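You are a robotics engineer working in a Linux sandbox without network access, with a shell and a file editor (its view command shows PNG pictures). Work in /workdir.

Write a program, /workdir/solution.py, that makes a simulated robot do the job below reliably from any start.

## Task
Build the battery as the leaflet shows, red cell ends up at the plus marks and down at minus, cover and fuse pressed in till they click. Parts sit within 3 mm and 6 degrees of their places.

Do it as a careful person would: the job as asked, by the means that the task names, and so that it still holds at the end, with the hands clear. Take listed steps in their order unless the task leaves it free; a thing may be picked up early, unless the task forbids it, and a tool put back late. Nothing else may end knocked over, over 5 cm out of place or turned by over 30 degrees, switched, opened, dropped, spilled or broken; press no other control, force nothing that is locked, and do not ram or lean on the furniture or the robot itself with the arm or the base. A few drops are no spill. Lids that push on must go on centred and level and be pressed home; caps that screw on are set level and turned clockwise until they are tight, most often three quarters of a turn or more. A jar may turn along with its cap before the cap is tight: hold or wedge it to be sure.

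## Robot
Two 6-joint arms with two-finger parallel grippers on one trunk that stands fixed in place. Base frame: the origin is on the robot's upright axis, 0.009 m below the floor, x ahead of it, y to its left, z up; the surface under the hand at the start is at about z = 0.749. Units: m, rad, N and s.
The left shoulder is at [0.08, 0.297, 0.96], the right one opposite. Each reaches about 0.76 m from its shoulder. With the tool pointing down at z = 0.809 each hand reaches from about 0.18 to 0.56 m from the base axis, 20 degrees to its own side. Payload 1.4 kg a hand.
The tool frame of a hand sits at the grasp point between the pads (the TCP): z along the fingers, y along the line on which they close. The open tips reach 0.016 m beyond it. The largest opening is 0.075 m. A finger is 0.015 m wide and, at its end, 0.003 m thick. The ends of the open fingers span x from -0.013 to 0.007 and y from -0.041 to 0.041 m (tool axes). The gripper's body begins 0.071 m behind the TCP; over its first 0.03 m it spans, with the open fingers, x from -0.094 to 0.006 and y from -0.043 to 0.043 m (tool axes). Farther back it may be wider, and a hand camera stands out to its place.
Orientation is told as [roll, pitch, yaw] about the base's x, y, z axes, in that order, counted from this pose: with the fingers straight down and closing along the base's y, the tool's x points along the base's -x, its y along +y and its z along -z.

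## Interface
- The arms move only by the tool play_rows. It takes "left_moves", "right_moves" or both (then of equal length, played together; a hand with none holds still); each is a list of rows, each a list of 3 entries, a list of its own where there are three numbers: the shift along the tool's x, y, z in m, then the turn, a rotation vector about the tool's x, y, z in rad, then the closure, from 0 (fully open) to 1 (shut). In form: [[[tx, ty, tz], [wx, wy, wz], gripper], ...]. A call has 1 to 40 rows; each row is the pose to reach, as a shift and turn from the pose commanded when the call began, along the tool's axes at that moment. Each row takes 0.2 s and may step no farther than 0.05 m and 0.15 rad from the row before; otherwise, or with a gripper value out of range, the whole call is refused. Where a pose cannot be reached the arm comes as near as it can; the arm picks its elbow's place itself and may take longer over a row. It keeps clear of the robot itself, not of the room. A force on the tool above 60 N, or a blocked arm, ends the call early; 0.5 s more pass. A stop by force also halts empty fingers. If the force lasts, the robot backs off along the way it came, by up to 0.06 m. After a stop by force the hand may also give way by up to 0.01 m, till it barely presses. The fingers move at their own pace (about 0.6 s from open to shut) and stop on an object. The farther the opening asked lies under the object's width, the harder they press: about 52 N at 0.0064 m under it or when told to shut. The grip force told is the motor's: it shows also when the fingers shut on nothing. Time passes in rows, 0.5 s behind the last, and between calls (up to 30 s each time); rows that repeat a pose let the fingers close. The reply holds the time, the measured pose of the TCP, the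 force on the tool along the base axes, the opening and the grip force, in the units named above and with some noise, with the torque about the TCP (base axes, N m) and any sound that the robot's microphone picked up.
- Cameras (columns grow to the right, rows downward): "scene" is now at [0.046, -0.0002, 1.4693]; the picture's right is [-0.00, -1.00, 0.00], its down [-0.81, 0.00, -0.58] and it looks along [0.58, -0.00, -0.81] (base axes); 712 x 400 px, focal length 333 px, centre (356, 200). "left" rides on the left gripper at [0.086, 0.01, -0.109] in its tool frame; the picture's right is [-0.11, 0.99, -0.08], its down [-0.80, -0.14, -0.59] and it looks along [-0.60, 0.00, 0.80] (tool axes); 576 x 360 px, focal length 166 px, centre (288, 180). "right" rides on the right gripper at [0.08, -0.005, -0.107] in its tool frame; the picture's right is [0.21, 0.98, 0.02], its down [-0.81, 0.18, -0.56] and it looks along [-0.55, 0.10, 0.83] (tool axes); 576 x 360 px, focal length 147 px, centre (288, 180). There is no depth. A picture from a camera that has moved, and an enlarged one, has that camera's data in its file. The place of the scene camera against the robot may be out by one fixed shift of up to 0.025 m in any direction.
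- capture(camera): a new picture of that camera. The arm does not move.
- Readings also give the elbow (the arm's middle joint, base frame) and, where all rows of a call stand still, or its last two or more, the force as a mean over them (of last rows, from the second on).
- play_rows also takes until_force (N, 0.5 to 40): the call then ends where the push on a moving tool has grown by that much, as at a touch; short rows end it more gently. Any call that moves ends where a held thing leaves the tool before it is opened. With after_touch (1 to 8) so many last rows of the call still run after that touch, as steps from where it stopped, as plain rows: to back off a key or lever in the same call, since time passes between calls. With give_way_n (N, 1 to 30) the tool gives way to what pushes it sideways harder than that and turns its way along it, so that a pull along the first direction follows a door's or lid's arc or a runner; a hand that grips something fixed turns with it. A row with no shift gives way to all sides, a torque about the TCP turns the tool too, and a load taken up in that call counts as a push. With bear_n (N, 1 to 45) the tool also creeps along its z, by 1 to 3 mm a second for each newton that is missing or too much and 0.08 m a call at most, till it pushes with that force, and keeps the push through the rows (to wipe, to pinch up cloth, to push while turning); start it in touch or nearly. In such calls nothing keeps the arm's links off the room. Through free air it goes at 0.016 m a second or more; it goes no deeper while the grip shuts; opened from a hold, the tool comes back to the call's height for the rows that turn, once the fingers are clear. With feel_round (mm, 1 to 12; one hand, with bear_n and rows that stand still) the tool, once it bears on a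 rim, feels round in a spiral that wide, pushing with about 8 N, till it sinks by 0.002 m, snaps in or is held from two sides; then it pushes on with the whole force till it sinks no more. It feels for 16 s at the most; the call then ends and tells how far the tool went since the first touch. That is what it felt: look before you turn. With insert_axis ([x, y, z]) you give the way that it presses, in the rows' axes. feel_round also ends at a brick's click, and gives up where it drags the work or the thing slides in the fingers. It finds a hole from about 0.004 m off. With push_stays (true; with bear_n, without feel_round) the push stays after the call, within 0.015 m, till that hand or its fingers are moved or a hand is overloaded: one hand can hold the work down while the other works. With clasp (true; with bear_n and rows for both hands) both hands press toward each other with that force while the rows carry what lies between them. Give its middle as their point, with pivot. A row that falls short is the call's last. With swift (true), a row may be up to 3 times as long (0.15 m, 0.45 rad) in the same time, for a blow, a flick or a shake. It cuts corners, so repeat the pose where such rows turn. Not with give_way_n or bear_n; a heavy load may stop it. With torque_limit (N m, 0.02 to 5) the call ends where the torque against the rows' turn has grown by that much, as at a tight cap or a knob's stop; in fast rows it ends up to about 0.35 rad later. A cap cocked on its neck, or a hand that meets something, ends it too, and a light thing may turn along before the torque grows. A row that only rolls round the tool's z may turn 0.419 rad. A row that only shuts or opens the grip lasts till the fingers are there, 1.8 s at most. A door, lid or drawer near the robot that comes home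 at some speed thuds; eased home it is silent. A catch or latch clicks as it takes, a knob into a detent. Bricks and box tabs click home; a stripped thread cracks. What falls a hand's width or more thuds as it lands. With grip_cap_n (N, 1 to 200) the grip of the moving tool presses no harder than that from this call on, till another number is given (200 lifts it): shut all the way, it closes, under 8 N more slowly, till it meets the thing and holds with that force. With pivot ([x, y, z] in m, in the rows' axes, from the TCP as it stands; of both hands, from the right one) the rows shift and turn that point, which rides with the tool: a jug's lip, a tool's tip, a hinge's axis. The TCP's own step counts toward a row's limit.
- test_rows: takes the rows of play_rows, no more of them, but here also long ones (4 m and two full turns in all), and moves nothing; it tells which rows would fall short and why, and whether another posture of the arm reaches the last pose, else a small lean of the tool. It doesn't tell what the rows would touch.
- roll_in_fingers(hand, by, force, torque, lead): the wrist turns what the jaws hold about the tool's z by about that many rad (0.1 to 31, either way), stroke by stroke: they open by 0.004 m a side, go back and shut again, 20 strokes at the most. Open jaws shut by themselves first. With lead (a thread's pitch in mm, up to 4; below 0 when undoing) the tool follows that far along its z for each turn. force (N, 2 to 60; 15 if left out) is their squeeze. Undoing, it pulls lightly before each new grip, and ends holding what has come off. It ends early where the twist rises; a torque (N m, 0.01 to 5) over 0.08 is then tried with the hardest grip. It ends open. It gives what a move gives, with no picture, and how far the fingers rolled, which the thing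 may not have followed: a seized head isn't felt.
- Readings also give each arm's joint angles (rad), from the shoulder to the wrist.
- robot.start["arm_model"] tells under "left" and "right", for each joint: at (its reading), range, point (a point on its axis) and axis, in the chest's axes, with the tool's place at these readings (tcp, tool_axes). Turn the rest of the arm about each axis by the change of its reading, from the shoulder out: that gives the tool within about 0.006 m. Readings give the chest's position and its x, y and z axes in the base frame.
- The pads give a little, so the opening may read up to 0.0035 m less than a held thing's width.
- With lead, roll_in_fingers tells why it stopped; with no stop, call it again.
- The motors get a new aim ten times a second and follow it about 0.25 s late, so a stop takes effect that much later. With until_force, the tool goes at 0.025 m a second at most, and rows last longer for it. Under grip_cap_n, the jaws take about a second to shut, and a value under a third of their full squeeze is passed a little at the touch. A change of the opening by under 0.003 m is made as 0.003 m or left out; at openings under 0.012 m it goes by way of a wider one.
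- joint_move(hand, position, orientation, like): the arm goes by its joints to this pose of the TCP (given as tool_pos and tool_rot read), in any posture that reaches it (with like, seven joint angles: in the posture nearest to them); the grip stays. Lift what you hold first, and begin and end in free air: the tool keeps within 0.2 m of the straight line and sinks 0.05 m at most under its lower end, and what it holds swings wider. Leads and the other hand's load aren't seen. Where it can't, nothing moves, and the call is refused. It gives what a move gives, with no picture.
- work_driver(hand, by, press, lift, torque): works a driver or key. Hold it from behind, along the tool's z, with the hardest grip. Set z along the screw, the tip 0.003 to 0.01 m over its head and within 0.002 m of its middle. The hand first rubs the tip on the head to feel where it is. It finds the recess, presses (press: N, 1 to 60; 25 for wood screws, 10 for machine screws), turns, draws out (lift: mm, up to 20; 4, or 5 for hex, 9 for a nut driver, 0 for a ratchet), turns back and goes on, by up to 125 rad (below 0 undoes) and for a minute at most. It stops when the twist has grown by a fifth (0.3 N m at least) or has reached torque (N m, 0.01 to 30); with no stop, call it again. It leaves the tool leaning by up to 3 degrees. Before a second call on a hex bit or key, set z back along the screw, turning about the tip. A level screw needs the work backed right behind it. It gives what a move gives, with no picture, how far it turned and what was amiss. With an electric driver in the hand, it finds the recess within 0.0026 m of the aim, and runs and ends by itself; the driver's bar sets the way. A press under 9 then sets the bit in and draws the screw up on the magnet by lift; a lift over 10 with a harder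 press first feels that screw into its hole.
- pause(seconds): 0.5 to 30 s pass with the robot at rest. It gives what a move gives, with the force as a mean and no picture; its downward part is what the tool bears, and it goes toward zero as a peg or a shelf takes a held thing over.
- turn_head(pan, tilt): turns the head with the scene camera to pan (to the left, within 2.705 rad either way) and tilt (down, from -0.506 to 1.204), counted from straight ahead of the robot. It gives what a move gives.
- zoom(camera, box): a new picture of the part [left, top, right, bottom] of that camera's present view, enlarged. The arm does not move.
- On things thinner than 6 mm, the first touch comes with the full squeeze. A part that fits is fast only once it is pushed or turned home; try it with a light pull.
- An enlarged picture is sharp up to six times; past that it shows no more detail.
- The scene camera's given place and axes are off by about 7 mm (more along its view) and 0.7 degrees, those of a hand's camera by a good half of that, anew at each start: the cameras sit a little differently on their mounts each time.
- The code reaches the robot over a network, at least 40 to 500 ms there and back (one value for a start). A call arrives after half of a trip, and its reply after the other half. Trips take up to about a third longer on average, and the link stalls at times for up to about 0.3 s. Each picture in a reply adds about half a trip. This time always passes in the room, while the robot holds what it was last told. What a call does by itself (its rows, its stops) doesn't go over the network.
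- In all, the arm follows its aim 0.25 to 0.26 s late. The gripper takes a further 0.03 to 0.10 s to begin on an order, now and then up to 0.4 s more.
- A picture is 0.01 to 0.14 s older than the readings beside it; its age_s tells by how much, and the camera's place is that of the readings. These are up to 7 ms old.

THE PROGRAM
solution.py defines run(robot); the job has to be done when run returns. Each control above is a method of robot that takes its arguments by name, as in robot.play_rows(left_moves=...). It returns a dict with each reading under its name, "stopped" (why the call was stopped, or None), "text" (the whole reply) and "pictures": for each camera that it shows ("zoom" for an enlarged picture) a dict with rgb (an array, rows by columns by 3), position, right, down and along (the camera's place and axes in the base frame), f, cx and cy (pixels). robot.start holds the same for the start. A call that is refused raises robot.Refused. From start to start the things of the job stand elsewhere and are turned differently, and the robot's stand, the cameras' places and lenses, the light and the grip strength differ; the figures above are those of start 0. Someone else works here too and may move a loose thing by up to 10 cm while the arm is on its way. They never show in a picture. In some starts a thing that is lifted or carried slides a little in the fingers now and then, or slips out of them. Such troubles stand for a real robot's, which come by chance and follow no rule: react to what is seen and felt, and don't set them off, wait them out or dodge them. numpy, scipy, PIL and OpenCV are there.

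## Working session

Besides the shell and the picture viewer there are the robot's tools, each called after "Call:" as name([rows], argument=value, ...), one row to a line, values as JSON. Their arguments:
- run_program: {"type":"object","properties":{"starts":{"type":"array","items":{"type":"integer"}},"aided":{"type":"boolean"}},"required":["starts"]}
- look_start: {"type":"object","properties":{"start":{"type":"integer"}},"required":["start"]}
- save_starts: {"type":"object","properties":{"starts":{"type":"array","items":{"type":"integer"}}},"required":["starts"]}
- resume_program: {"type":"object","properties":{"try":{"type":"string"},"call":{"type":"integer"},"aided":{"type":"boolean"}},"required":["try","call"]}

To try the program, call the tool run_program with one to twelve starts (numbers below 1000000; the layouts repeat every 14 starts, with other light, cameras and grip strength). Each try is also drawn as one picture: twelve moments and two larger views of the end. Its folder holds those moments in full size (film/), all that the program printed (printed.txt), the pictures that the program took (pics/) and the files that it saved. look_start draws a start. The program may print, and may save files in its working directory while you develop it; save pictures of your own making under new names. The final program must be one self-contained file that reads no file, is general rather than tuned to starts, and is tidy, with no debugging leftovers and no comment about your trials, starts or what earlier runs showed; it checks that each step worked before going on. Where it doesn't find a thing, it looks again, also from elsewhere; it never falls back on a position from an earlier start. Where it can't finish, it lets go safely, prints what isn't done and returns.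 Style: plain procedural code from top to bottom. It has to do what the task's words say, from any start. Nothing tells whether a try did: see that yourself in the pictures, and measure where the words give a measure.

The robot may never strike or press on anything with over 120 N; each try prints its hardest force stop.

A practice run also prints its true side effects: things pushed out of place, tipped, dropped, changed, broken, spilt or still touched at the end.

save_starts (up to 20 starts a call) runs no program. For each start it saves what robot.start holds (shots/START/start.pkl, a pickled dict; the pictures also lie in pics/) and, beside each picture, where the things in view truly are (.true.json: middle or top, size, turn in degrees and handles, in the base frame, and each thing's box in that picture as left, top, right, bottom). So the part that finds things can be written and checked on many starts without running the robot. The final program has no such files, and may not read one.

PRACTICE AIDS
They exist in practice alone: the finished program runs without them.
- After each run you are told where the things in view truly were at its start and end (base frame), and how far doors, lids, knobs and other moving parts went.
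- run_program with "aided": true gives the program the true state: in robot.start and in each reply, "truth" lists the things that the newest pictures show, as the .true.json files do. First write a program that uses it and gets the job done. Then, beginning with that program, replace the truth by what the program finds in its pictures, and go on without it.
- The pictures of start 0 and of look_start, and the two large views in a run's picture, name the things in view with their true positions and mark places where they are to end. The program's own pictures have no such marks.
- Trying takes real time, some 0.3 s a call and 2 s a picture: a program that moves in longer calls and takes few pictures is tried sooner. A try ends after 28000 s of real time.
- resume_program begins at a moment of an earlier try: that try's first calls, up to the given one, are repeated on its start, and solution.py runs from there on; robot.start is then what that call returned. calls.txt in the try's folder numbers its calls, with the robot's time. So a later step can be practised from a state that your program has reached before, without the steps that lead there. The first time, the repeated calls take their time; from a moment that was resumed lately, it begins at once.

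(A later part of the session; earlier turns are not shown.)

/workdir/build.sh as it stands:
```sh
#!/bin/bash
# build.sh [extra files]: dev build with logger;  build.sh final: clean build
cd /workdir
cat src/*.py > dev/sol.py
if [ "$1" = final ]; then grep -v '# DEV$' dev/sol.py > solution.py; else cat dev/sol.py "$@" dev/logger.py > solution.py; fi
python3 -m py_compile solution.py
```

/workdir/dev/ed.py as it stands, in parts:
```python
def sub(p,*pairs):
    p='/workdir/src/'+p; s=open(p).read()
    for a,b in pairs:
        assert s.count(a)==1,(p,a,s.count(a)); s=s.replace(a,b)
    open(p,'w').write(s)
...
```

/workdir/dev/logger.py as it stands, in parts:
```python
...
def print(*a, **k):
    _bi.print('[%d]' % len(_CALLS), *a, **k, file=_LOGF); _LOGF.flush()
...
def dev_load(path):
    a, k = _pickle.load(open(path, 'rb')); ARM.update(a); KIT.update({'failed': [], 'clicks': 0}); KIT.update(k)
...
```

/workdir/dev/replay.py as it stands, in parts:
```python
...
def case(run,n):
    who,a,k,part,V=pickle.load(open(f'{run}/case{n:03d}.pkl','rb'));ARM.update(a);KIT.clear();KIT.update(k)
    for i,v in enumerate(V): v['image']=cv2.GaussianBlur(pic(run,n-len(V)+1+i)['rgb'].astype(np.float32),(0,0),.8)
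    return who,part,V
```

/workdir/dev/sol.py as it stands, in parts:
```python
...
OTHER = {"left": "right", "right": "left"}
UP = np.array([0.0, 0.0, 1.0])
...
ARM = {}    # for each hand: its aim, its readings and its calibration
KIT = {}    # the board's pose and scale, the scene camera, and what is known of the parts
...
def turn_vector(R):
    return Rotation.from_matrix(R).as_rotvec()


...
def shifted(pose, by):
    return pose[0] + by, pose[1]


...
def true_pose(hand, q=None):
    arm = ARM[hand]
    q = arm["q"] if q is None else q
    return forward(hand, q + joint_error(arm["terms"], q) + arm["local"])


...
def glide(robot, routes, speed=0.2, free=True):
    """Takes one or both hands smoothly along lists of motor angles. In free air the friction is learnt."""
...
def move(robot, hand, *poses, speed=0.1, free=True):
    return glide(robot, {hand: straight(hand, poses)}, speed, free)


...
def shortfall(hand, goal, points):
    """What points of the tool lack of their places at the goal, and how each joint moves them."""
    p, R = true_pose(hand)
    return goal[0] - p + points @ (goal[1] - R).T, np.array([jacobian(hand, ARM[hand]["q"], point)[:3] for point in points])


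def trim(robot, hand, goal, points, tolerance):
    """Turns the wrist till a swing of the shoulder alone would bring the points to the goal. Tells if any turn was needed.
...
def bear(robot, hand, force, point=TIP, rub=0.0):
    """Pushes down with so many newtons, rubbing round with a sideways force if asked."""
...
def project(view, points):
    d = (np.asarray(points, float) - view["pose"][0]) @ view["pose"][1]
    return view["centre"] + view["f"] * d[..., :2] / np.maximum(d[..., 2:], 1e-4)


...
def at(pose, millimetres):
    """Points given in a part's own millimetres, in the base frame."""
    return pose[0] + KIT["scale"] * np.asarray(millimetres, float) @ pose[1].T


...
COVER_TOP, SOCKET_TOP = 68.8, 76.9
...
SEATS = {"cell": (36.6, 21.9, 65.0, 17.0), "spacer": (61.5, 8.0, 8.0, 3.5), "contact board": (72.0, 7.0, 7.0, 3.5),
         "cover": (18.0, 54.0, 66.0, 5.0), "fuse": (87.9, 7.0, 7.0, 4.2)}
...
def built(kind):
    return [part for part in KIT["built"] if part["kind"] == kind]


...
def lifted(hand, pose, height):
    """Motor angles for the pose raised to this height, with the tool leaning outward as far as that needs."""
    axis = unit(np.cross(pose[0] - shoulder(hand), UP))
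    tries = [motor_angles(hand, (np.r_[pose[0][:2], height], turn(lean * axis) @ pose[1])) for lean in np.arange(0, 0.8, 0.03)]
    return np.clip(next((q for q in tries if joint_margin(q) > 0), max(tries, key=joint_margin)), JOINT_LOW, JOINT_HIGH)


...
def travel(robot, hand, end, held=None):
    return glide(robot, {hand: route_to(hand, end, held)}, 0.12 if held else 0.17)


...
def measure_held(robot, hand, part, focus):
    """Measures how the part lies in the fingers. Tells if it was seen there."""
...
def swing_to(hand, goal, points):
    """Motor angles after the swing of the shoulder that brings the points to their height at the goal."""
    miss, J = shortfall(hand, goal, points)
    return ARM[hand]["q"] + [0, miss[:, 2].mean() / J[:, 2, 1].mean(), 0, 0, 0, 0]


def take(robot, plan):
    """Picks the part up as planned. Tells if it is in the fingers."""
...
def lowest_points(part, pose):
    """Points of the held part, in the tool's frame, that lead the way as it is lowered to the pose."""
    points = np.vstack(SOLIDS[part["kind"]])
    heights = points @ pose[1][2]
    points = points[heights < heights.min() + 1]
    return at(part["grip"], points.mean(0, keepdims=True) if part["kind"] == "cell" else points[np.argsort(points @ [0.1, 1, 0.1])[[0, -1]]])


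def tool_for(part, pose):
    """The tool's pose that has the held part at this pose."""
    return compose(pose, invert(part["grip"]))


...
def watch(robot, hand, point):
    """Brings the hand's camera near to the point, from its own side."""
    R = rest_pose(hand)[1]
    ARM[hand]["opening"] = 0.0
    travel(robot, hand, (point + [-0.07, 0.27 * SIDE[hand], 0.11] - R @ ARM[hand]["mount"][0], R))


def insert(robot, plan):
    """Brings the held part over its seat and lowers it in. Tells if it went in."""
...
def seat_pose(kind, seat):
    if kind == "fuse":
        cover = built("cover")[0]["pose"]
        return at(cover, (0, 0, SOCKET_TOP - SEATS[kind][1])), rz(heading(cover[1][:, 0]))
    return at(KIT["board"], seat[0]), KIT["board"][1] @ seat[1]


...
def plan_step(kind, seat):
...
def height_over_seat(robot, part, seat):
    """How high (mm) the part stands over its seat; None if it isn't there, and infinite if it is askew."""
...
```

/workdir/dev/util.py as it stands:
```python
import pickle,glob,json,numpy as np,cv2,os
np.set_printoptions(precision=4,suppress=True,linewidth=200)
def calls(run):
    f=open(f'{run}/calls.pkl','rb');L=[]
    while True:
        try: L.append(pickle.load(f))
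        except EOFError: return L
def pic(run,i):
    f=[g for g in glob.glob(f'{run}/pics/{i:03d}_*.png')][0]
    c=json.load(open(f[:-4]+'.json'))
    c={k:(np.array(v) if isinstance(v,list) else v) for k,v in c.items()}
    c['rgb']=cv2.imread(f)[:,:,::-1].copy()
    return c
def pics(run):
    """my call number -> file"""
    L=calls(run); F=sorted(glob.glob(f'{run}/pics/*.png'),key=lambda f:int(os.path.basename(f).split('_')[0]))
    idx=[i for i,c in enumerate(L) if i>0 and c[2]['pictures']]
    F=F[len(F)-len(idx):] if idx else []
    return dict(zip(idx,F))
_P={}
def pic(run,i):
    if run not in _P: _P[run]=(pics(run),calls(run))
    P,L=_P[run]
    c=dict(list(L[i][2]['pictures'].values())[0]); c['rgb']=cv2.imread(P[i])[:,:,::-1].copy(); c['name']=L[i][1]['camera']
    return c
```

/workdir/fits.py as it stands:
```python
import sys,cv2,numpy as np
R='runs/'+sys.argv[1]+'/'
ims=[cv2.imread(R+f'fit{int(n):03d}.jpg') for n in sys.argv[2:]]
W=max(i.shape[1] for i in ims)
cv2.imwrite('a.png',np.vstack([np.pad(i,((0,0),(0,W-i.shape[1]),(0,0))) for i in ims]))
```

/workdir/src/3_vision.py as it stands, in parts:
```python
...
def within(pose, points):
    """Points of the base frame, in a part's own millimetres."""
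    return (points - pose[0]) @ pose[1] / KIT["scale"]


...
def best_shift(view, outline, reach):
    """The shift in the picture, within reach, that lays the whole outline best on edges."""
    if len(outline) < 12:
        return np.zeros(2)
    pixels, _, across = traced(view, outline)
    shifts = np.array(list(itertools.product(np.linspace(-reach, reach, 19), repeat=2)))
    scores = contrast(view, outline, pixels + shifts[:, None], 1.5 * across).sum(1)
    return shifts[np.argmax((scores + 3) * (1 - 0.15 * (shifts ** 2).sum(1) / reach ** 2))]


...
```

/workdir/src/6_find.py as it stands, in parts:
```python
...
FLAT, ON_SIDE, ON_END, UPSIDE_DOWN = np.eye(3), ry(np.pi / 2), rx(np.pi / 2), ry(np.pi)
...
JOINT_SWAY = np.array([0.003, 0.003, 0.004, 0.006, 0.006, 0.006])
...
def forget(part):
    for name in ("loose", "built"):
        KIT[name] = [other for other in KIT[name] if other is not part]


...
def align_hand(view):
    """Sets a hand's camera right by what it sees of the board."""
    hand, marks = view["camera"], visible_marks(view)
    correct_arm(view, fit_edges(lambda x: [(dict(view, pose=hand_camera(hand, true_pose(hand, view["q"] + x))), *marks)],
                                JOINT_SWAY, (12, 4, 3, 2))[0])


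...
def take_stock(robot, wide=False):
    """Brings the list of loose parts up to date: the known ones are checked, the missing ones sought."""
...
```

```bash
cd /workdir && grep -v glide runs/019_start0/log.txt | sed -n 1,200p | cut -c1-190 | grep -v trim | head -120; python3 fits.py 019_start0 28 125 171
```

```text
[3] fit cover s223/238 s134/134 l220/268 l221/221 r235/268 r224/227 moved [-1.1  0.5  0.2] [0.1 1.1 0.2] [-3.  3.  7. -8. -9. -7.]
[3] SEATED cover [-1.   0.5  0.2] 1.1
[9] guesses [0.63 0.19]
[9] fit fuse s61/75 s30/30 r49/74 r6/9 moved [-0.6 -0.3  0.4] [-0.4  0.   0.2] [-0. -5. -5.  9.  6. -2.]
[12] at grasp [ 0.6 -0.  -3.3]
[13] gripped 0.0187 0.0195 [ 0.6 -0.7 -3.1]
[19] slid [ 4.  0. -5.] -3.4
[19] fit fuse s0/0 s36/48 l9/20 l52/198 r48/61 r145/169 moved [ 0.1  0.  -0. ] [ 0.1 -0.4  0.7] grip change [ 3.1  0.  -4.4] [ 1. -3. -0.  9.  1.  8.]
[23] slid [-0. -0. -0.] 3.4
[23] fit fuse s0/0 s35/47 l18/21 l46/196 r47/67 r143/170 moved [-0.3 -0.   0.1] [-0.2  1.9  0.1] grip change [ 0.7  0.  -0.9] [ 6. -4.  1.  7.  0.  7.]
[28] slid [-0. -0.  0.] 0.0
[28] fit fuse s0/0 s34/45 l16/22 l51/201 r47/65 r133/164 moved [-0.1  0.1 -0. ] [0.1 1.4 0.1] grip change [ 0.1  0.1 -0.1] [ 3. -4.  3.  4. -2.  8.]
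[29] entering [0.1 0.3 0.5]
[30] lowered 0 [-2.4  0.3  0.3] 0.003
[30] RESULT True
[38] slid [-0. -0.  0.] 0.0
[38] fit fuse s0/0 s36/48 l15/21 l58/201 r46/64 r135/162 moved [ 0.2 -0.1  0. ] [ 0.3 -0.  -0.3] grip change [-0.1 -0.1  0.1] [-1. -6.  1. 10. -2.  8.]
[42] slid [-0. -0.  0.] 0.0
[42] fit fuse s0/0 s42/59 l15/18 l48/196 r47/63 r136/165 moved [ 0.2 -0.   0.1] [-0.1 -0.7  0.2] grip change [-0.2 -0.   0.2] [-1. -7.  1. 13. -2. 11.]
[47] slid [ 0. -0.  0.] 0.0
[47] fit fuse s0/0 s33/49 l11/18 l51/197 r46/65 r136/167 moved [-0.1  0.  -0. ] [-0.1  0.4  0.1] grip change [ 0.1  0.  -0.1] [ 0. -6.  1. 13. -1.  8.]
[52] slid [ 0. -0.  0.] 0.0
[52] fit fuse s0/0 s33/49 l15/18 l51/198 r44/64 r130/166 moved [ 0. -0.  0.] [-0.1 -0.8  0.1] grip change [-0.1  0.   0.1] [ 2. -5.  2. 11.  0.  9.]
[55] entering [0.4 0.1 1. ]
[56] lowered 0 [-3.2 -1.6 -5.8] 0.003
[57] lowered 3 [-2.1 -1.5 -1.5] 0.003
[57] RESULT True
[65] slid [ 0. -0.  0.] 0.0
[65] fit fuse s0/0 s35/47 l17/22 l54/201 r53/65 r134/163 moved [-0.1 -0.  -0.1] [ 0.4  0.3 -0.5] grip change [ 0.1 -0.  -0.2] [-1. -3.  0.  8. -0.  8.]
[69] slid [ 0. -0.  0.] 0.0
[69] fit fuse s0/0 s35/50 l14/19 l46/199 r41/56 r109/167 moved [0.1 0.  0.3] [-0.1  1.1  0.5] grip change [-0.3  0.   0.1] [-0. -7.  1. 12. -0. 12.]
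[74] slid [ 0. -0.  0.] 0.0
[74] fit fuse s0/0 s35/49 l13/18 l56/199 r44/63 r106/166 moved [ 0.1  0.  -0.1] [ 0.1 -0.7  0.1] grip change [0.1 0.  0.2] [ 1. -5.  1. 10. -1. 10.]
[78] slid [ 0.  -0.  -0.5] 0.0
[78] fit fuse s0/0 s35/50 l15/19 l48/198 r50/63 r114/168 moved [ 0.4 -0.  -0.2] [-0.2 -0.2 -0. ] grip change [-0. -0. -0.] [ 1. -5.  0. 11. -3. 10.]
[83] entering [0.4 0.  0.8]
[84] lowered 0 [-1.9 -2.1  0. ] 0.003
[84] RESULT True
[92] slid [0. 0. 0.] 0.0
[92] fit fuse s0/0 s34/47 l14/21 l49/201 r50/65 r136/163 moved [-0.2 -0.1 -0.1] [ 0.2 -0.5 -0.4] grip change [ 0.2 -0.1 -0.2] [-2. -4. -0.  9. -2.  8.]
[96] slid [0. 0. 0.] 0.0
[96] fit fuse s0/0 s34/50 l15/19 l48/198 r35/57 r112/167 moved [-0.2 -0.   0.2] [-0.3  2.4  0.8] grip change [-0.1  0.1 -0.1] [-2. -6.  0. 12. -3.  8.]
[102] slid [ 0.   0.  -0.5] 0.0
[102] fit fuse s0/0 s35/49 l15/18 l49/197 r41/59 r119/166 moved [ 0.2  0.1 -0.3] [-0.1 -0.3  0.1] grip change [ 0.2  0.  -0.2] [ 2. -5.  1.  8. -4.  7.]
[106] slid [ 0. -0.  0.] 0.0
[106] fit fuse s0/0 s35/49 l13/18 l52/197 r51/63 r110/165 moved [ 0.3  0.  -0. ] [ 0.  -1.7 -0.1] grip change [-0.2  0.   0.3] [ 2. -4.  2.  8. -4.  8.]
[107] entering [0.2 0.8 1.1]
[108] lowered 0 [-1.4 -1.7 -0.1] 0.003
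[108] RESULT True
[116] slid [-2.5  0.   4. ] 0.0
[116] fit fuse s0/0 s35/48 l33/44 l154/199 r35/65 r133/163 moved [-0.2  0.1 -0.2] [-0.2 -2.8 -1.1] grip change [-2.3  0.1  3.8] [-2. -4.  0.  9. -3.  8.]
[120] slid [ 0. -0.  0.] 0.0
[120] fit fuse s0/0 s35/50 l28/44 l139/192 r42/64 r125/171 moved [ 0.1 -0.1 -0. ] [-0.  -1.  -0.7] grip change [-0.  -0.1  0.1] [ 3. -5. -0. 11. -5.  5.]
[125] slid [ 0. -0.  0.] 0.0
[125] fit fuse s0/0 s35/49 l30/44 l142/198 r43/67 r133/166 moved [ 0.1 -0.1  0.1] [-0.8 -0.2 -0.4] grip change [-0.1 -0.1 -0. ] [ 2. -3.  0.  8. -6.  7.]
[126] entering [-0.  -0.8  0.1]
[127] lowered 0 [-4.4 -1.7 -6.6] 0.003
[128] lowered 3 [-3.5 -1.4 -6.4] 0.003
[129] lowered 6 [-1.3 -1.6 -4.7] 0.003
[129] The fuse did not go in.
[133] slid [ 0. -0.  0.] 0.0
[133] fit fuse s0/0 s39/50 l27/43 l141/198 r51/67 r131/167 moved [-0.   0.1  0.1] [ 0.4 -0.1  0.7] grip change [-0.1  0.1 -0. ] [ 2. -3.  4.  5. -1.  8.]
[137] slid [ 0. -0.  0.] 0.0
[137] fit fuse s0/0 s38/49 l27/43 l139/197 r43/64 r141/169 moved [-0. -0. -0.] [ 0.2  0.3 -0.1] grip change [ 0.  0. -0.] [ 4. -6.  2.  9. -3.  6.]
[141] slid [ 0. -0.  0.] 0.0
[141] fit fuse s0/0 s39/49 l27/43 l139/198 r46/64 r136/167 moved [ 0. -0. -0.] [ 0.2 -0.2  0.5] grip change [ 0. -0.  0.] [ 2. -5.  2.  8. -4.  8.]
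[145] slid [ 0. -0.  0.] 0.0
[145] fit fuse s0/0 s40/49 l26/43 l143/198 r51/66 r139/167 moved [ 0.  0. -0.] [-0.1 -0.   0. ] grip change [0. 0. 0.] [ 2. -4.  2.  7. -2.  9.]
[151] entering [-0.3 -0.6 -0.3]
[152] lowered 0 [-5.4 -1.5 -7.5] 0.003
[153] lowered 3 [-4.9 -1.  -7.2] 0.003
[154] lowered 6 [-2.4 -1.2 -5.3] 0.003
[154] The fuse did not go in.
[158] slid [ 0. -0.  0.] 0.0
[158] fit fuse s0/0 s35/48 l23/43 l144/198 r54/66 r139/167 moved [ 0.3 -0.   0.2] [-0.  -1.3 -0. ] grip change [-0.3 -0.1  0.2] [ 4. -4.  4.  6. -0.  8.]
[162] slid [ 0.  -0.   0.5] 0.0
[162] fit fuse s0/0 s40/50 l31/44 l142/197 r42/67 r144/168 moved [-0.8 -0.1  0.1] [-0.5  1.7 -0.5] grip change [ 0.3  0.  -0.2] [ 6. -5.  2.  8.  1.  9.]
[167] slid [ 0. -0.  0.] 0.0
[167] fit fuse s0/0 s37/49 l25/44 l138/198 r48/67 r144/168 moved [0. 0. 0.] [ 0.2 -0.1  0.3] grip change [-0. -0. -0.] [ 5. -3.  3.  6. -1.  9.]
[171] slid [ 0. -0.  0.] 0.0
[171] fit fuse s0/0 s37/49 l30/42 l136/198 r49/62 r141/165 moved [-0.1  0.   0. ] [0.4 0.3 0.5] grip change [ 0.1  0.1 -0.1] [ 4. -3.  3.  6. -1.  9.]
[172] entering [-0.  -0.1  0.2]
[173] lowered 0 [-3.4 -1.7 -7. ] 0.003
[174] lowered 3 [-3.5 -0.8 -6.7] 0.003
[175] lowered 6 [-1.6 -0.4 -4.5] 0.003
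[175] The fuse did not go in.
[176] RESULT False
[184] slid [ 0. -0.  0.] 0.0
[184] fit fuse s0/0 s40/50 l31/44 l165/201 r45/69 r126/163 moved [-0.  -0.1  0. ] [-0.2  0.7 -0.4] grip change [ 0.  -0.1 -0.1] [-1. -6.  6.  4. -1.  7.]
[188] slid [ 0. -0.  0.] 0.0
[188] fit fuse s0/0 s36/50 l31/43 l158/193 r41/67 r126/167 moved [ 0.1  0.1 -0.1] [ 0.2 -0.2 -0.6] grip change [0.  0.  0.1] [-3. -7.  3.  9. -4.  9.]
[193] slid [ 0. -0.  0.] 0.0
[193] fit fuse s0/0 s38/51 l30/43 l161/194 r49/67 r122/169 moved [-0.   0.   0.1] [-0.1 -0.2  0. ] grip change [-0.1 -0.  -0. ] [-1. -6.  3. 10. -4.  7.]
[194] entering [-0.7  0.3 -0.4]
[195] lowered 0 [-3.7 -0.4 -5.9] 0.003
[196] lowered 3 [-3.2 -0.4 -6.2] 0.003
[197] lowered 6 [-1.6 -0.2 -4.8] 0.003
[197] The fuse did not go in.
[201] slid [ 0. -0.  0.] 0.0
[201] fit fuse s0/0 s36/49 l28/44 l163/198 r49/66 r136/167 moved [ 0.1 -0.   0. ] [-0.  -0.6  0.5] grip change [-0.1 -0.1  0.1] [ 2. -4.  4.  7. -3.  7.]
[205] slid [ 0. -0.  0.] 0.0
[205] fit fuse s0/0 s37/50 l32/43 l162/196 r52/71 r146/168 moved [-0.3  0.  -0. ] [0.1 1.  0.1] grip change [ 0.2  0.1 -0.2] [ 4. -7.  3.  9. -2.  7.]
[211] slid [ 0. -0.  0.] 0.0
[211] fit fuse s0/0 s36/49 l28/43 l163/198 r50/65 r132/166 moved [ 0.2 -0.   0. ] [-0.  -0.2  0.6] grip change [-0.1 -0.   0.1] [ 1. -6.  3.  9. -3.  8.]
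[215] slid [ 0. -0.  0.] 0.0
[215] fit fuse s0/0 s38/49 l27/43 l163/198 r51/68 r137/168 moved [-0. -0. -0.] [-0.1 -0.  -0.2] grip change [ 0. -0. -0.] [ 2. -5.  4.  8. -2.  8.]
[216] entering [-0.1 -0.2 -0.2]
[217] lowered 0 [-3.  -1.8 -6.7] 0.003
[218] lowered 3 [-2.8 -1.  -6.5] 0.003
[219] lowered 6 [-0.4 -0.9 -4.5] 0.003
[219] The fuse did not go in.
[223] slid [ 0. -0.  0.] 0.0
[223] fit fuse s0/0 s33/47 l23/43 l161/199 r54/67 r137/166 moved [0.5 0.1 0.1] [ 0.1 -1.7 -0. ] grip change [-0.3  0.1  0.4] [ 3. -4.  4.  7. -3.  8.]
[227] slid [-0.5 -0.   0. ] 3.4
[227] fit fuse s0/0 s37/49 l30/43 l158/195 r51/65 r134/169 moved [ 0.  -0.  -0.1] [ 0.2 -1.3 -0.3] grip change [ 0.3 -0.  -0.5] [ 4. -6.  3.  9. -2.  7.]
[231] slid [ 0. -0.  0.] 0.0
[231] fit fuse s0/0 s40/48 l30/44 l159/198 r46/66 r142/167 moved [ 0.1  0.  -0.1] [ 0. -0. -0.] grip change [0.  0.  0.1] [ 4. -5.  4.  7. -2.  8.]
[235] slid [ 0. -0.  0.] 0.0
[235] fit fuse s0/0 s38/48 l28/44 l160/198 r51/67 r143/166 moved [ 0.  -0.1  0.1] [-0.3  0.   0.5] grip change [-0.1 -0.1 -0.1] [ 3. -5.  4.  6. -2.  7.]
[236] entering [-0.4  0.  -0.4]
```

View /workdir/a.png

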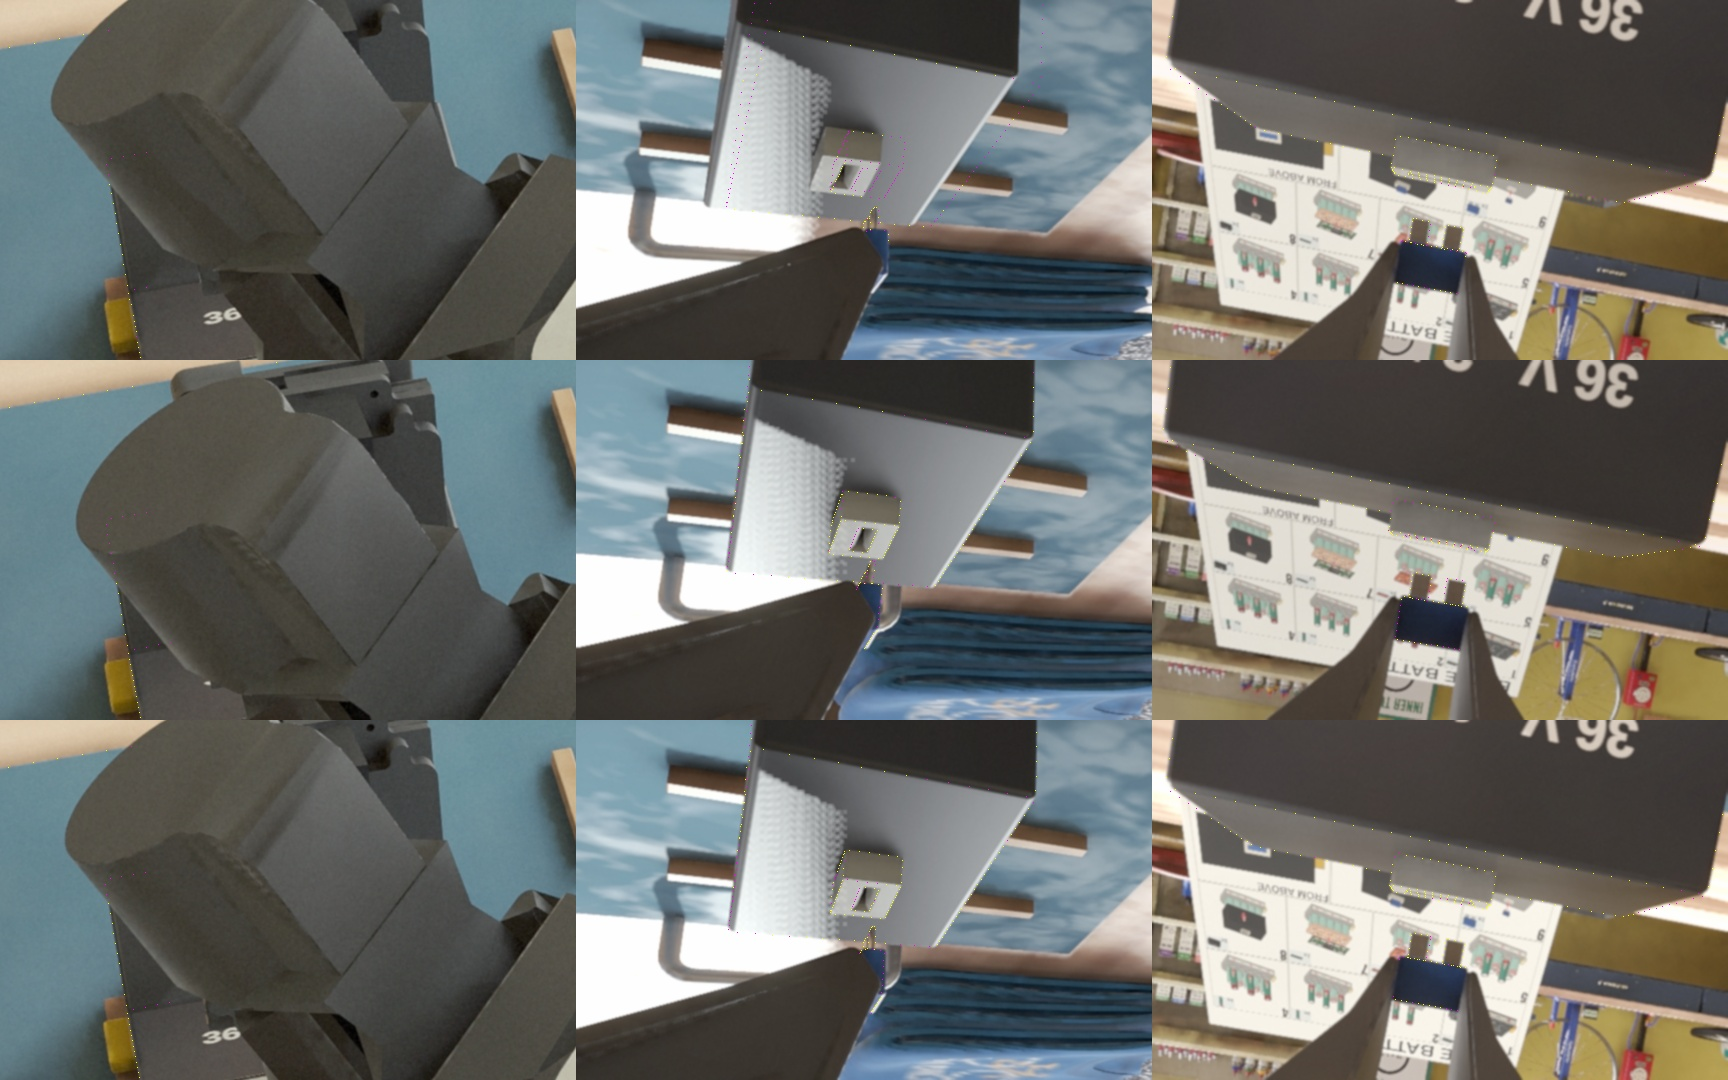

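```bash
cd /workdir && cat > dev/x.py <<'E'
from replay import *
ims=[]
for n in (28,125,171,215):
    who,part,V=case('runs/019_start0',n)
    v=V[1]
    c=project(v,at(built('cover')[0]['pose'],(0,0,SOCKET_TOP+3))).astype(int)
    raw=pic('runs/019_start0',n-1)['rgb']
    im=raw[c[1]-70:c[1]+70,c[0]-60:c[0]+60,::-1][::-1,::-1]
    ims.append(cv2.resize(im,None,fx=4,fy=4,interpolation=cv2.INTER_CUBIC))
cv2.imwrite('a.png',np.hstack(ims))
E
python3 dev/x.py; grep -v glide runs/018_start0/log.txt | cut -c1-170 | grep -v "trim\|slide" | sed -n 14,70p
```

```text
[31] guesses [0.23 0.07]
[31] fit fuse s48/75 s30/30 r49/74 r7/9 moved [-0.8 -0.2  0.4] [-0.5 -0.   0.2] [-1. -5. -5.  8.  4. -1.]
[34] at grasp [-0.3 -1.  -3.5]
[35] gripped 0.0187 0.0195 [-0.  -0.3 -3.4]
[41] fit fuse s0/0 s35/48 l6/63 l117/193 r43/75 r116/165 moved [ 4.6  0.7 -2.9] [ 0.7  2.2 -0.5] grip change [-3.   0.3  5.7] [ 0. -4.  4.  2.  3. 13.]
[41] guesses [-0.24 -0.16 -0.25 -0.19 -0.06 -0.21 -0.13 -0.6  -0.14 -0.56 -0.61 -0.62 -0.59 -0.56 -0.61]
[41] fit fuse s0/0 s35/48 l12/58 l123/193 r53/74 r115/165 moved [ 6.4  0.8 -0.9] [  1.3 -18.   -0.6] grip change [-1.   0.2  2.2] [ 0. -4.  5.  2.  3. 13.]
[45] fit fuse s0/0 s42/60 l7/54 l130/191 r45/64 r100/161 moved [-1.9 -0.4  0.1] [-0.5  3.4  0.2] grip change [ 0.7 -0.1 -1.4] [-0. -6.  3.  9. -0. 12.]
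[45] guesses [-0.05 -0.18 -0.16 -0.12 -0.07 -0.44  0.06 -0.43  0.08 -0.32 -0.45 -0.5  -0.58 -0.51 -0.61]
[45] fit fuse s0/0 s42/60 l21/44 l128/191 r34/55 r101/161 moved [-3.7 -0.6  0.7] [-0.2  4.4  1.2] grip change [-0.9 -0.   0.8] [-0. -6.  3.  8. -1. 12.]
[50] fit fuse s0/0 s43/61 l19/44 l136/188 r37/54 r109/163 moved [-1.8  0.1 -0.7] [-0.4  2.9 -0. ] grip change [ 0.8 -0.1 -1. ] [ 2. -5.  3.  7.  1. 10.]
[50] guesses [ 0.18 -0.12  0.26 -0.22  0.26 -0.49 -0.08 -0.24 -0.26 -0.43 -0.47 -0.32 -0.56 -0.48 -0.58]
[50] fit fuse s0/0 s43/61 l27/45 l137/190 r49/63 r109/163 moved [0.7 0.2 2.2] [-0.9 -7.  -0.3] grip change [ 2.8 -0.4 -3.7] [ 2. -5.  3.  8.  1. 10.]
[54] fit fuse s0/0 s41/58 l23/45 l145/193 r41/60 r108/163 moved [-0.4  0.9 -0.3] [ 0.1 -0.7  0.5] grip change [ 0.   0.1 -0.1] [ 3. -3.  3.  5. -1.  8.]
[56] entering [-0.9 -0.   0.3]
[57] lowered 0 [-3.3 -1.3 -5.8] 0.003
[58] lowered 3 [-2.2 -1.1 -5.7] 0.003
[59] lowered 6 [-0.4 -0.7 -3.5] 0.003
[60] let go True 0.0187
[67] fit fuse s41/48 s192/228 l44/53 l164/220 r39/53 r259/297 moved [-0.2  1.   4.9] [ 4.9  1.6 -0.9] [-2.  2.  7. -7. -7. -4.]
[67] SEATED fuse [-0.2  1.   4.7] 5.1
[70] fit fuse s43/51 s168/205 r46/47 r120/181 moved [-0.4  0.2  0.4] [1.1 1.3 0.7] [-0. -2.  2.  1.  3. -1.]
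[75] press 5 [-0.5 -0.6 -0.2] [-2.3 -0.9  1.2]
[76] press 10 [-0.3 -0.3  0.4] [-2.4 -2.   5.6]
[77] press 15 [ 0.1 -0.2  1. ] [-1.5 -1.3 11. ]
[78] press 20 [0.6 0.2 2.4] [-2.2 -1.3 17.4]
[79] press 25 [0.9 0.2 3.3] [-0.5 -0.4 23.3]
[80] press 30 [0.3 3.1 6.5] [-0.9 -1.4 26.3]
[81] press 35 [ 1.5  3.6 11.3] [-1.9 -1.4 30.2]
[82] press 40 [ 1.3  3.5 12. ] [-1.8 -1.4 37.8]
[83] press 45 [ 1.7  3.1 12.9] [-2.6 -1.7 40.4]
[84] pressed 50 1 -0.9961946980917455
[90] fit fuse s38/44 s188/222 l27/44 l173/237 r44/44 r221/266 moved [-0.  -0.4  0.2] [-0.6  0.3  0.5] [-2.  3.  7. -6. -9. -6.]
[90] SEATED fuse [-0.  -0.3  0.2] 0.7
[90] []
[125] board 0.9924812030075187
[125] BOARD [-3.2 -1.9  0.8] [0.  0.  0.3]
```

View /workdir/a.png

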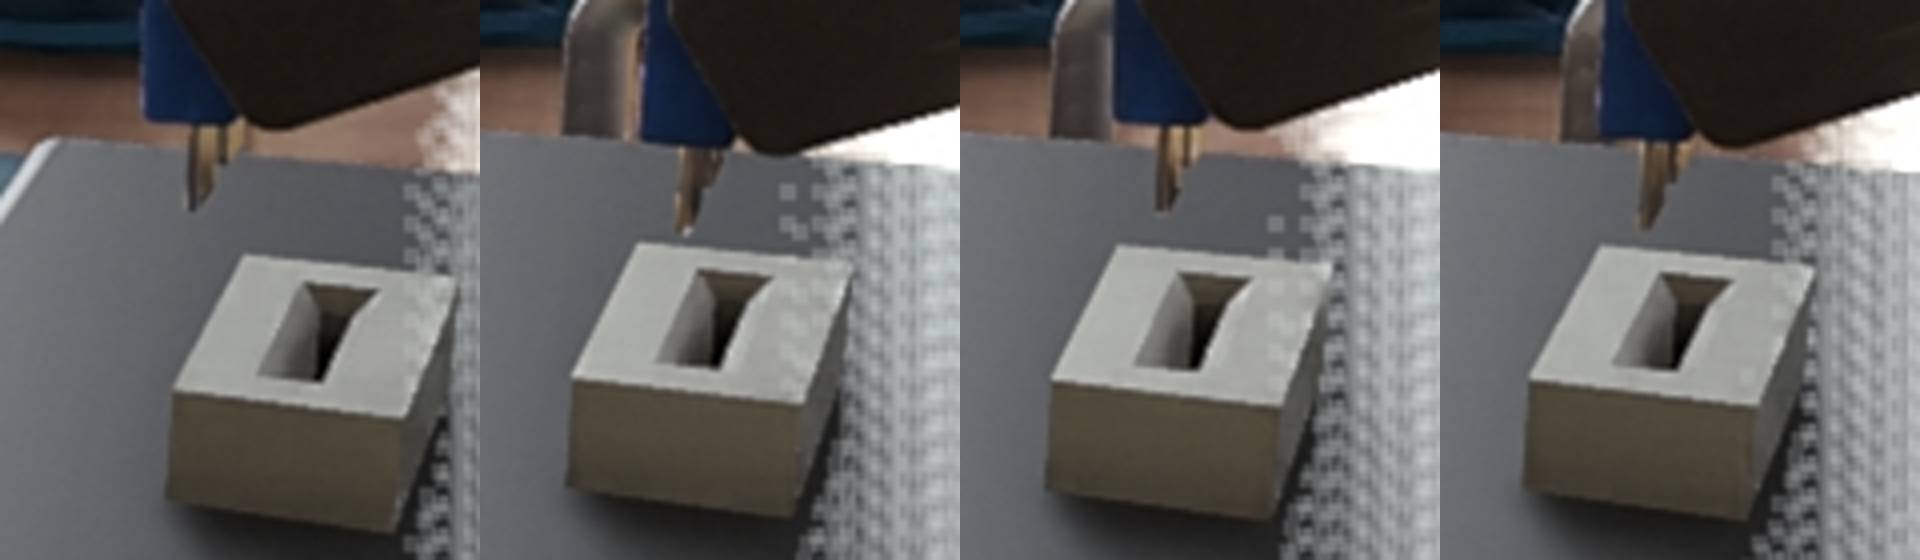

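```bash
cd /workdir
cat dev/ed.py; python3 - <<'E'
import sys; sys.path.insert(0,'dev')
from ed import *
sub('src/3_vision.py',("np.linspace(-reach, reach, 19)","np.linspace(-reach, reach, 2 * int(reach / 1.35) + 1)"))
sub('src/6_find.py',("JOINT_SWAY, (12, 4, 3, 2))[0])","2 * JOINT_SWAY, (max(9, 0.04 * view[\"f\"]), 4, 3, 2))[0])"))
E
cat > dev/e8run.py <<'E'

def run(robot):
    dev_load('/workdir/runs/018_start0/state025.pkl')
    cover = KIT["built"].pop(); KIT["loose"].append(cover)
    height_over_seat(robot, cover, seat_pose("cover", ((0,0,18), FLAT)))
    forget(cover); KIT["built"].append(cover)
    take_stock(robot)
    plan = plan_step("fuse", None)
    hand, part, seat = plan["hand"], plan["part"], plan["to"]
    take(robot, plan)
    _, entry, clear, enough = np.multiply(SEATS[part["kind"]], KIT["scale"])
    focus = seat[0] + entry * UP
    travel(robot, hand, shifted(tool_for(part, seat), (clear + 0.018) * UP), part)
    watch(robot, OTHER[hand], focus)
    def check(tag):
        local, grip = ARM[hand]["local"], part["grip"]
        rd = (-shortfall(hand, goal, points)[0].mean(0) * 1000).round(1)
        measure_held(robot, hand, part, focus)
        print("STAGE", tag, "read", rd, "seen", within(seat, part["pose"][0]).round(1), np.degrees(turn_vector(seat[1].T @ part["pose"][1])).round(1))
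        ARM[hand]["local"] = local
    for du, dv in ((0, 0), (0, 0), (0.0013, 0), (0, 0.001), (-0.003, 0)):
        measure_held(robot, hand, part, focus)
        goal, points = tool_for(part, seat), lowest_points(part, seat)
        rise = -shortfall(hand, goal, points)[0][:, 2].mean()
        glide(robot, {hand: [lifted(hand, goal, goal[0][2] + z) for z in np.linspace(max(rise, entry + 0.012), entry + 0.006, 6)]}, 0.05)
        for _ in range(3):
            measure_held(robot, hand, part, focus)
            goal, points = tool_for(part, seat), lowest_points(part, seat)
            if not trim(robot, hand, shifted(goal, entry * UP + [du, dv, 0]), points, 0.0005):
                break
        print("STAGE offset", du, dv)
        glide(robot, {hand: [swing_to(hand, shifted(goal, (entry - 0.003) * UP), points)]}, 0.02, False)
        check("entered")
        for force in (3, 7, 12):
            bear(robot, hand, force, points.mean(0), 2.0)
            check(force)
        bear(robot, hand, 0)
        check(0)
        move(robot, hand, shifted(true_pose(hand), 0.02 * UP), speed=0.03, free=False)
E
./build.sh dev/e8run.py
```

```text
def sub(p,*pairs):
    p='/workdir/src/'+p; s=open(p).read()
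    for a,b in pairs:
        assert s.count(a)==1,(p,a,s.count(a)); s=s.replace(a,b)
    open(p,'w').write(s)
def func(p,name,new):
    import re
    p='/workdir/src/'+p; s=open(p).read()
    a=s.index('def '+name+'('); m=re.search(r'\n\n\n(?=\S)|\n*\Z',s[a:])
    rest=s[a+m.start():]
    open(p,'w').write(s[:a]+new.strip('\n')+rest if new else s[:a]+rest.lstrip('\n'))Traceback (most recent call last):
  File "<stdin>", line 3, in <module>
  File "/workdir/dev/ed.py", line 2, in sub
    p='/workdir/src/'+p; s=open(p).read()
                           ~~~~^^^
FileNotFoundError: [Errno 2] No such file or directory: '/workdir/src/src/3_vision.py'
```

Call:
resume_program(try="018_start0", call=690)

```text
start 0: the program ran to its end; ended at 1391 s after 216 calls; force stops 0; side effects: pack fuse is still touched; pack board was pushed out of place; picture: runs/020_start0/film.png
truly, at the start (base frame, m): battery cell middle [0.455, 0.061, 0.795], turned -118.0 degrees; battery cell middle [0.459, 0.144, 0.795], turned 114.0 degrees; battery cell middle [0.44, 0.176, 0.795], turned 150.0 degrees; battery cell middle [0.445, 0.28, 0.795], turned -72.0 degrees; battery cell middle [0.497, 0.063, 0.795], turned 76.0 degrees; battery cell middle [0.485, 0.19, 0.795], turned 96.0 degrees; battery cell middle [0.496, 0.226, 0.795], turned -162.0 degrees; battery cell middle [0.558, 0.103, 0.795], turned 46.0 degrees; battery cell middle [0.53, 0.146, 0.795], turned -35.0 degrees; battery cell middle [0.579, 0.21, 0.795], turned -20.0 degrees; cell spacer middle [0.608, -0.187, 0.779], turned 86.0 degrees; contact board middle [0.688, -0.174, 0.776], turned 103.0 degrees; battery cover middle [0.673, 0.205, 0.802], turned 95.0 degrees; blade fuse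 middle [0.501, -0.153, 0.764], turned -149.0 degrees; blue t-shirt middle [0.507, 0.489, 0.781], its own corners (two of the hem, then the upper outer ends) [[0.431, 0.472, 0.751], [0.501, 0.491, 0.751], [0.57, 0.395, 0.75], [0.444, 0.557, 0.75]], the middle of its top edge [0.594, 0.475, 0.754], 20% lying open; battery base middle [0.593, 0.003, 0.775], turned -83.0 degrees
truly, at the end (base frame, m): battery cover middle [0.404, -0.024, 0.821], turned 97.0 degrees; blade fuse middle [0.4, -0.023, 0.887], turned 97.0 degrees; battery base middle [0.403, -0.019, 0.775], turned -83.0 degrees; battery kit board middle [0.404, -0.023, 0.774], turned -83.0 degrees; blue t-shirt middle [0.507, 0.489, 0.781], its own corners (two of the hem, then the upper outer ends) [[0.431, 0.472, 0.751], [0.501, 0.491, 0.751], [0.57, 0.395, 0.75], [0.444, 0.557, 0.75]], the middle of its top edge [0.594, 0.475, 0.754], 20% lying open
real s 648 cpu 24
```

```bash
cd /workdir && grep  "STAGE\|Trace\|Error\|fit" runs/020_start0/log.txt | cut -c1-125 | awk '/fit/{f=$6" "$7" "$8" "$9; next}{print $0, f}'
```

```text
[35] STAGE offset 0 0 l19/22 l55/201 r48/64 r134/165
[39] STAGE entered read [-0.3 -1.1  6.4] seen [-0.6 -0.2  6.8] [-1.2  3.5  0.9] l12/13 l40/189 r49/60 r117/160
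[43] STAGE 3 read [-0.8  0.3  6.4] seen [-0.7  1.4  6.8] [-0.4  4.2  0.9] l11/12 l39/186 r47/57 r115/155
[47] STAGE 7 read [-2.   1.1  5.3] seen [1.3 1.3 7. ] [-0.2 -4.7  1.6] l7/14 l43/183 r39/52 r116/156
[51] STAGE 12 read [-3.8  0.9  3.2] seen [0.8 1.4 7. ] [ 0.1 -5.5  0.8] l7/16 l75/182 r40/49 r109/157
[55] STAGE 0 read [-1.4  1.5  6.9] seen [-1.3  1.6  6.7] [0.4 2.9 0.5] l5/10 l133/185 r41/53 r115/157
[76] STAGE offset 0 0 l29/43 l157/196 r50/65 r131/168
[80] STAGE entered read [-0.3  0.6  7.3] seen [0.1 0.8 7.8] [-1.1  0.5 -1. ] l32/43 l149/181 r51/68 r113/167
[84] STAGE 3 read [-2.3  1.2  5.7] seen [-1.3  1.4  6.1] [-0.8  1.1 -1.1] l22/34 l145/175 r37/55 r105/155
[88] STAGE 7 read [-2.6  1.3  4.3] seen [0.1 1.3 6.2] [-0.2  0.4 -1.6] l27/33 l144/176 r40/59 r111/153
[92] STAGE 12 read [-4.7  0.9  2.3] seen [0.2 1.4 5.9] [ 0.1  0.4 -1.9] l25/30 l139/172 r39/55 r109/152
[96] STAGE 0 read [-1.8  1.7  5.8] seen [0.2 1.5 5.8] [ 0.2  0.9 -2.2] l26/31 l137/171 r40/55 r113/154
[118] STAGE offset 0.0013 0 l30/43 l158/199 r49/67 r138/168
[122] STAGE entered read [ 1.  -0.   7.4] seen [ 0.3 -0.2  7.7] [-0.2  0.5 -1.3] l28/43 l147/185 r44/62 r122/168
[126] STAGE 3 read [0.3 0.3 6.6] seen [0.2 0.2 7.3] [-0.1  0.5 -1. ] l33/43 l152/184 r47/67 r108/168
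[130] STAGE 7 read [-1.7  1.7  5. ] seen [0.1 0.6 6.7] [ 0.3  1.1 -1.6] l30/33 l148/179 r50/59 r100/155
[134] STAGE 12 read [-3.5  0.7  2. ] seen [-0.5  0.9  0.1] [ 0.1  3.4 -1.1] l5/24 l123/140 r35/43 r63/160
[138] STAGE 0 read [-1.2  1.6  5.5] seen [0.2 0.9 5.8] [ 1.1  1.  -1.6] l26/31 l144/176 r42/55 r118/156
[158] STAGE offset 0 0.001 l32/43 l164/198 r50/67 r142/168
[162] STAGE entered read [0.4 0.9 7.4] seen [0.1 0.9 7.7] [-0.6  1.5 -0.4] l33/43 l152/185 r43/63 r140/169
[166] STAGE 3 read [-0.4  0.6  7.2] seen [0.2 0.4 7.4] [-0.6  1.5 -1.3] l36/43 l150/182 r48/67 r127/168
[170] STAGE 7 read [-1.2  1.3  5.5] seen [0.  1.1 6.6] [ 0.8  2.6 -1.6] l25/34 l145/180 r45/59 r114/155
[174] STAGE 12 read [-3.   1.2  2.7] seen [0.1 1.1 5.8] [ 1.2  2.2 -1.6] l25/31 l137/174 r42/55 r122/151
[178] STAGE 0 read [-0.5  1.6  6.2] seen [0.2 0.7 5.8] [ 1.   1.6 -1.6] l26/31 l139/175 r39/48 r127/155
[195] STAGE offset -0.003 0 l35/44 l159/196 r43/66 r136/168
[199] STAGE entered read [-3.1 -0.2  6.7] seen [-2.7  0.3  6.9] [-0.9  0.5  0.3] l31/39 l147/176 r45/62 r134/153
[203] STAGE 3 read [-3.3 -0.1  6.5] seen [-2.7  0.8  6.9] [-0.3  0.2  0.7] l29/41 l147/175 r43/66 r124/153
[207] STAGE 7 read [-4.3  0.6  5.1] seen [-1.8  0.9  7.1] [-0.2 -2.7  0.6] l28/45 l152/175 r40/61 r126/154
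[211] STAGE 12 read [-5.7 -0.7  3.4] seen [-1.8  0.9  7.1] [ 0.2 -2.7  0.4] l29/45 l150/177 r38/62 r125/155
[215] STAGE 0 read [-3.3  0.3  7. ] seen [-1.7  1.   7.1] [ 0.5 -2.7  0.6] l29/45 l146/177 r41/55 r137/157
```

```bash
cd /workdir && python3 - <<'E'
import sys; sys.path.insert(0,'dev')
from ed import *
sub('3_vision.py',("np.linspace(-reach, reach, 19)","np.linspace(-reach, reach, 2 * int(reach / 1.35) + 1)"))
sub('6_find.py',("JOINT_SWAY, (12, 4, 3, 2))[0])","2 * JOINT_SWAY, (max(9, 0.04 * view[\"f\"]), 4, 3, 2))[0])"))
E
./build.sh dev/e8run.py; cat > dev/x.py <<'E'
from replay import *
R='runs/020_start0'
rows=[]
for ns in ((80,84,88,92,96),(122,126,130,134,138),(162,166,170,174,178),(199,203,207,211,215)):
  ims=[]
  for n in ns:
    who,part,V=case(R,n)
    for k in (1,2):
        if k==2 and n not in (ns[0],ns[-1]): continue
        c=project(V[k],at(built('cover')[0]['pose'],(0,0,SOCKET_TOP+4))).astype(int)
        raw=pic(R,n-2+k)['rgb']
        im=raw[c[1]-45:c[1]+45,c[0]-45:c[0]+45,::-1][::-1,::-1]
        ims.append(cv2.resize(im,None,fx=3,fy=3,interpolation=cv2.INTER_CUBIC))
  rows.append(np.hstack(ims))
cv2.imwrite('a.png',np.vstack(rows))
E
python3 dev/x.py
```

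```text
(no output)
```

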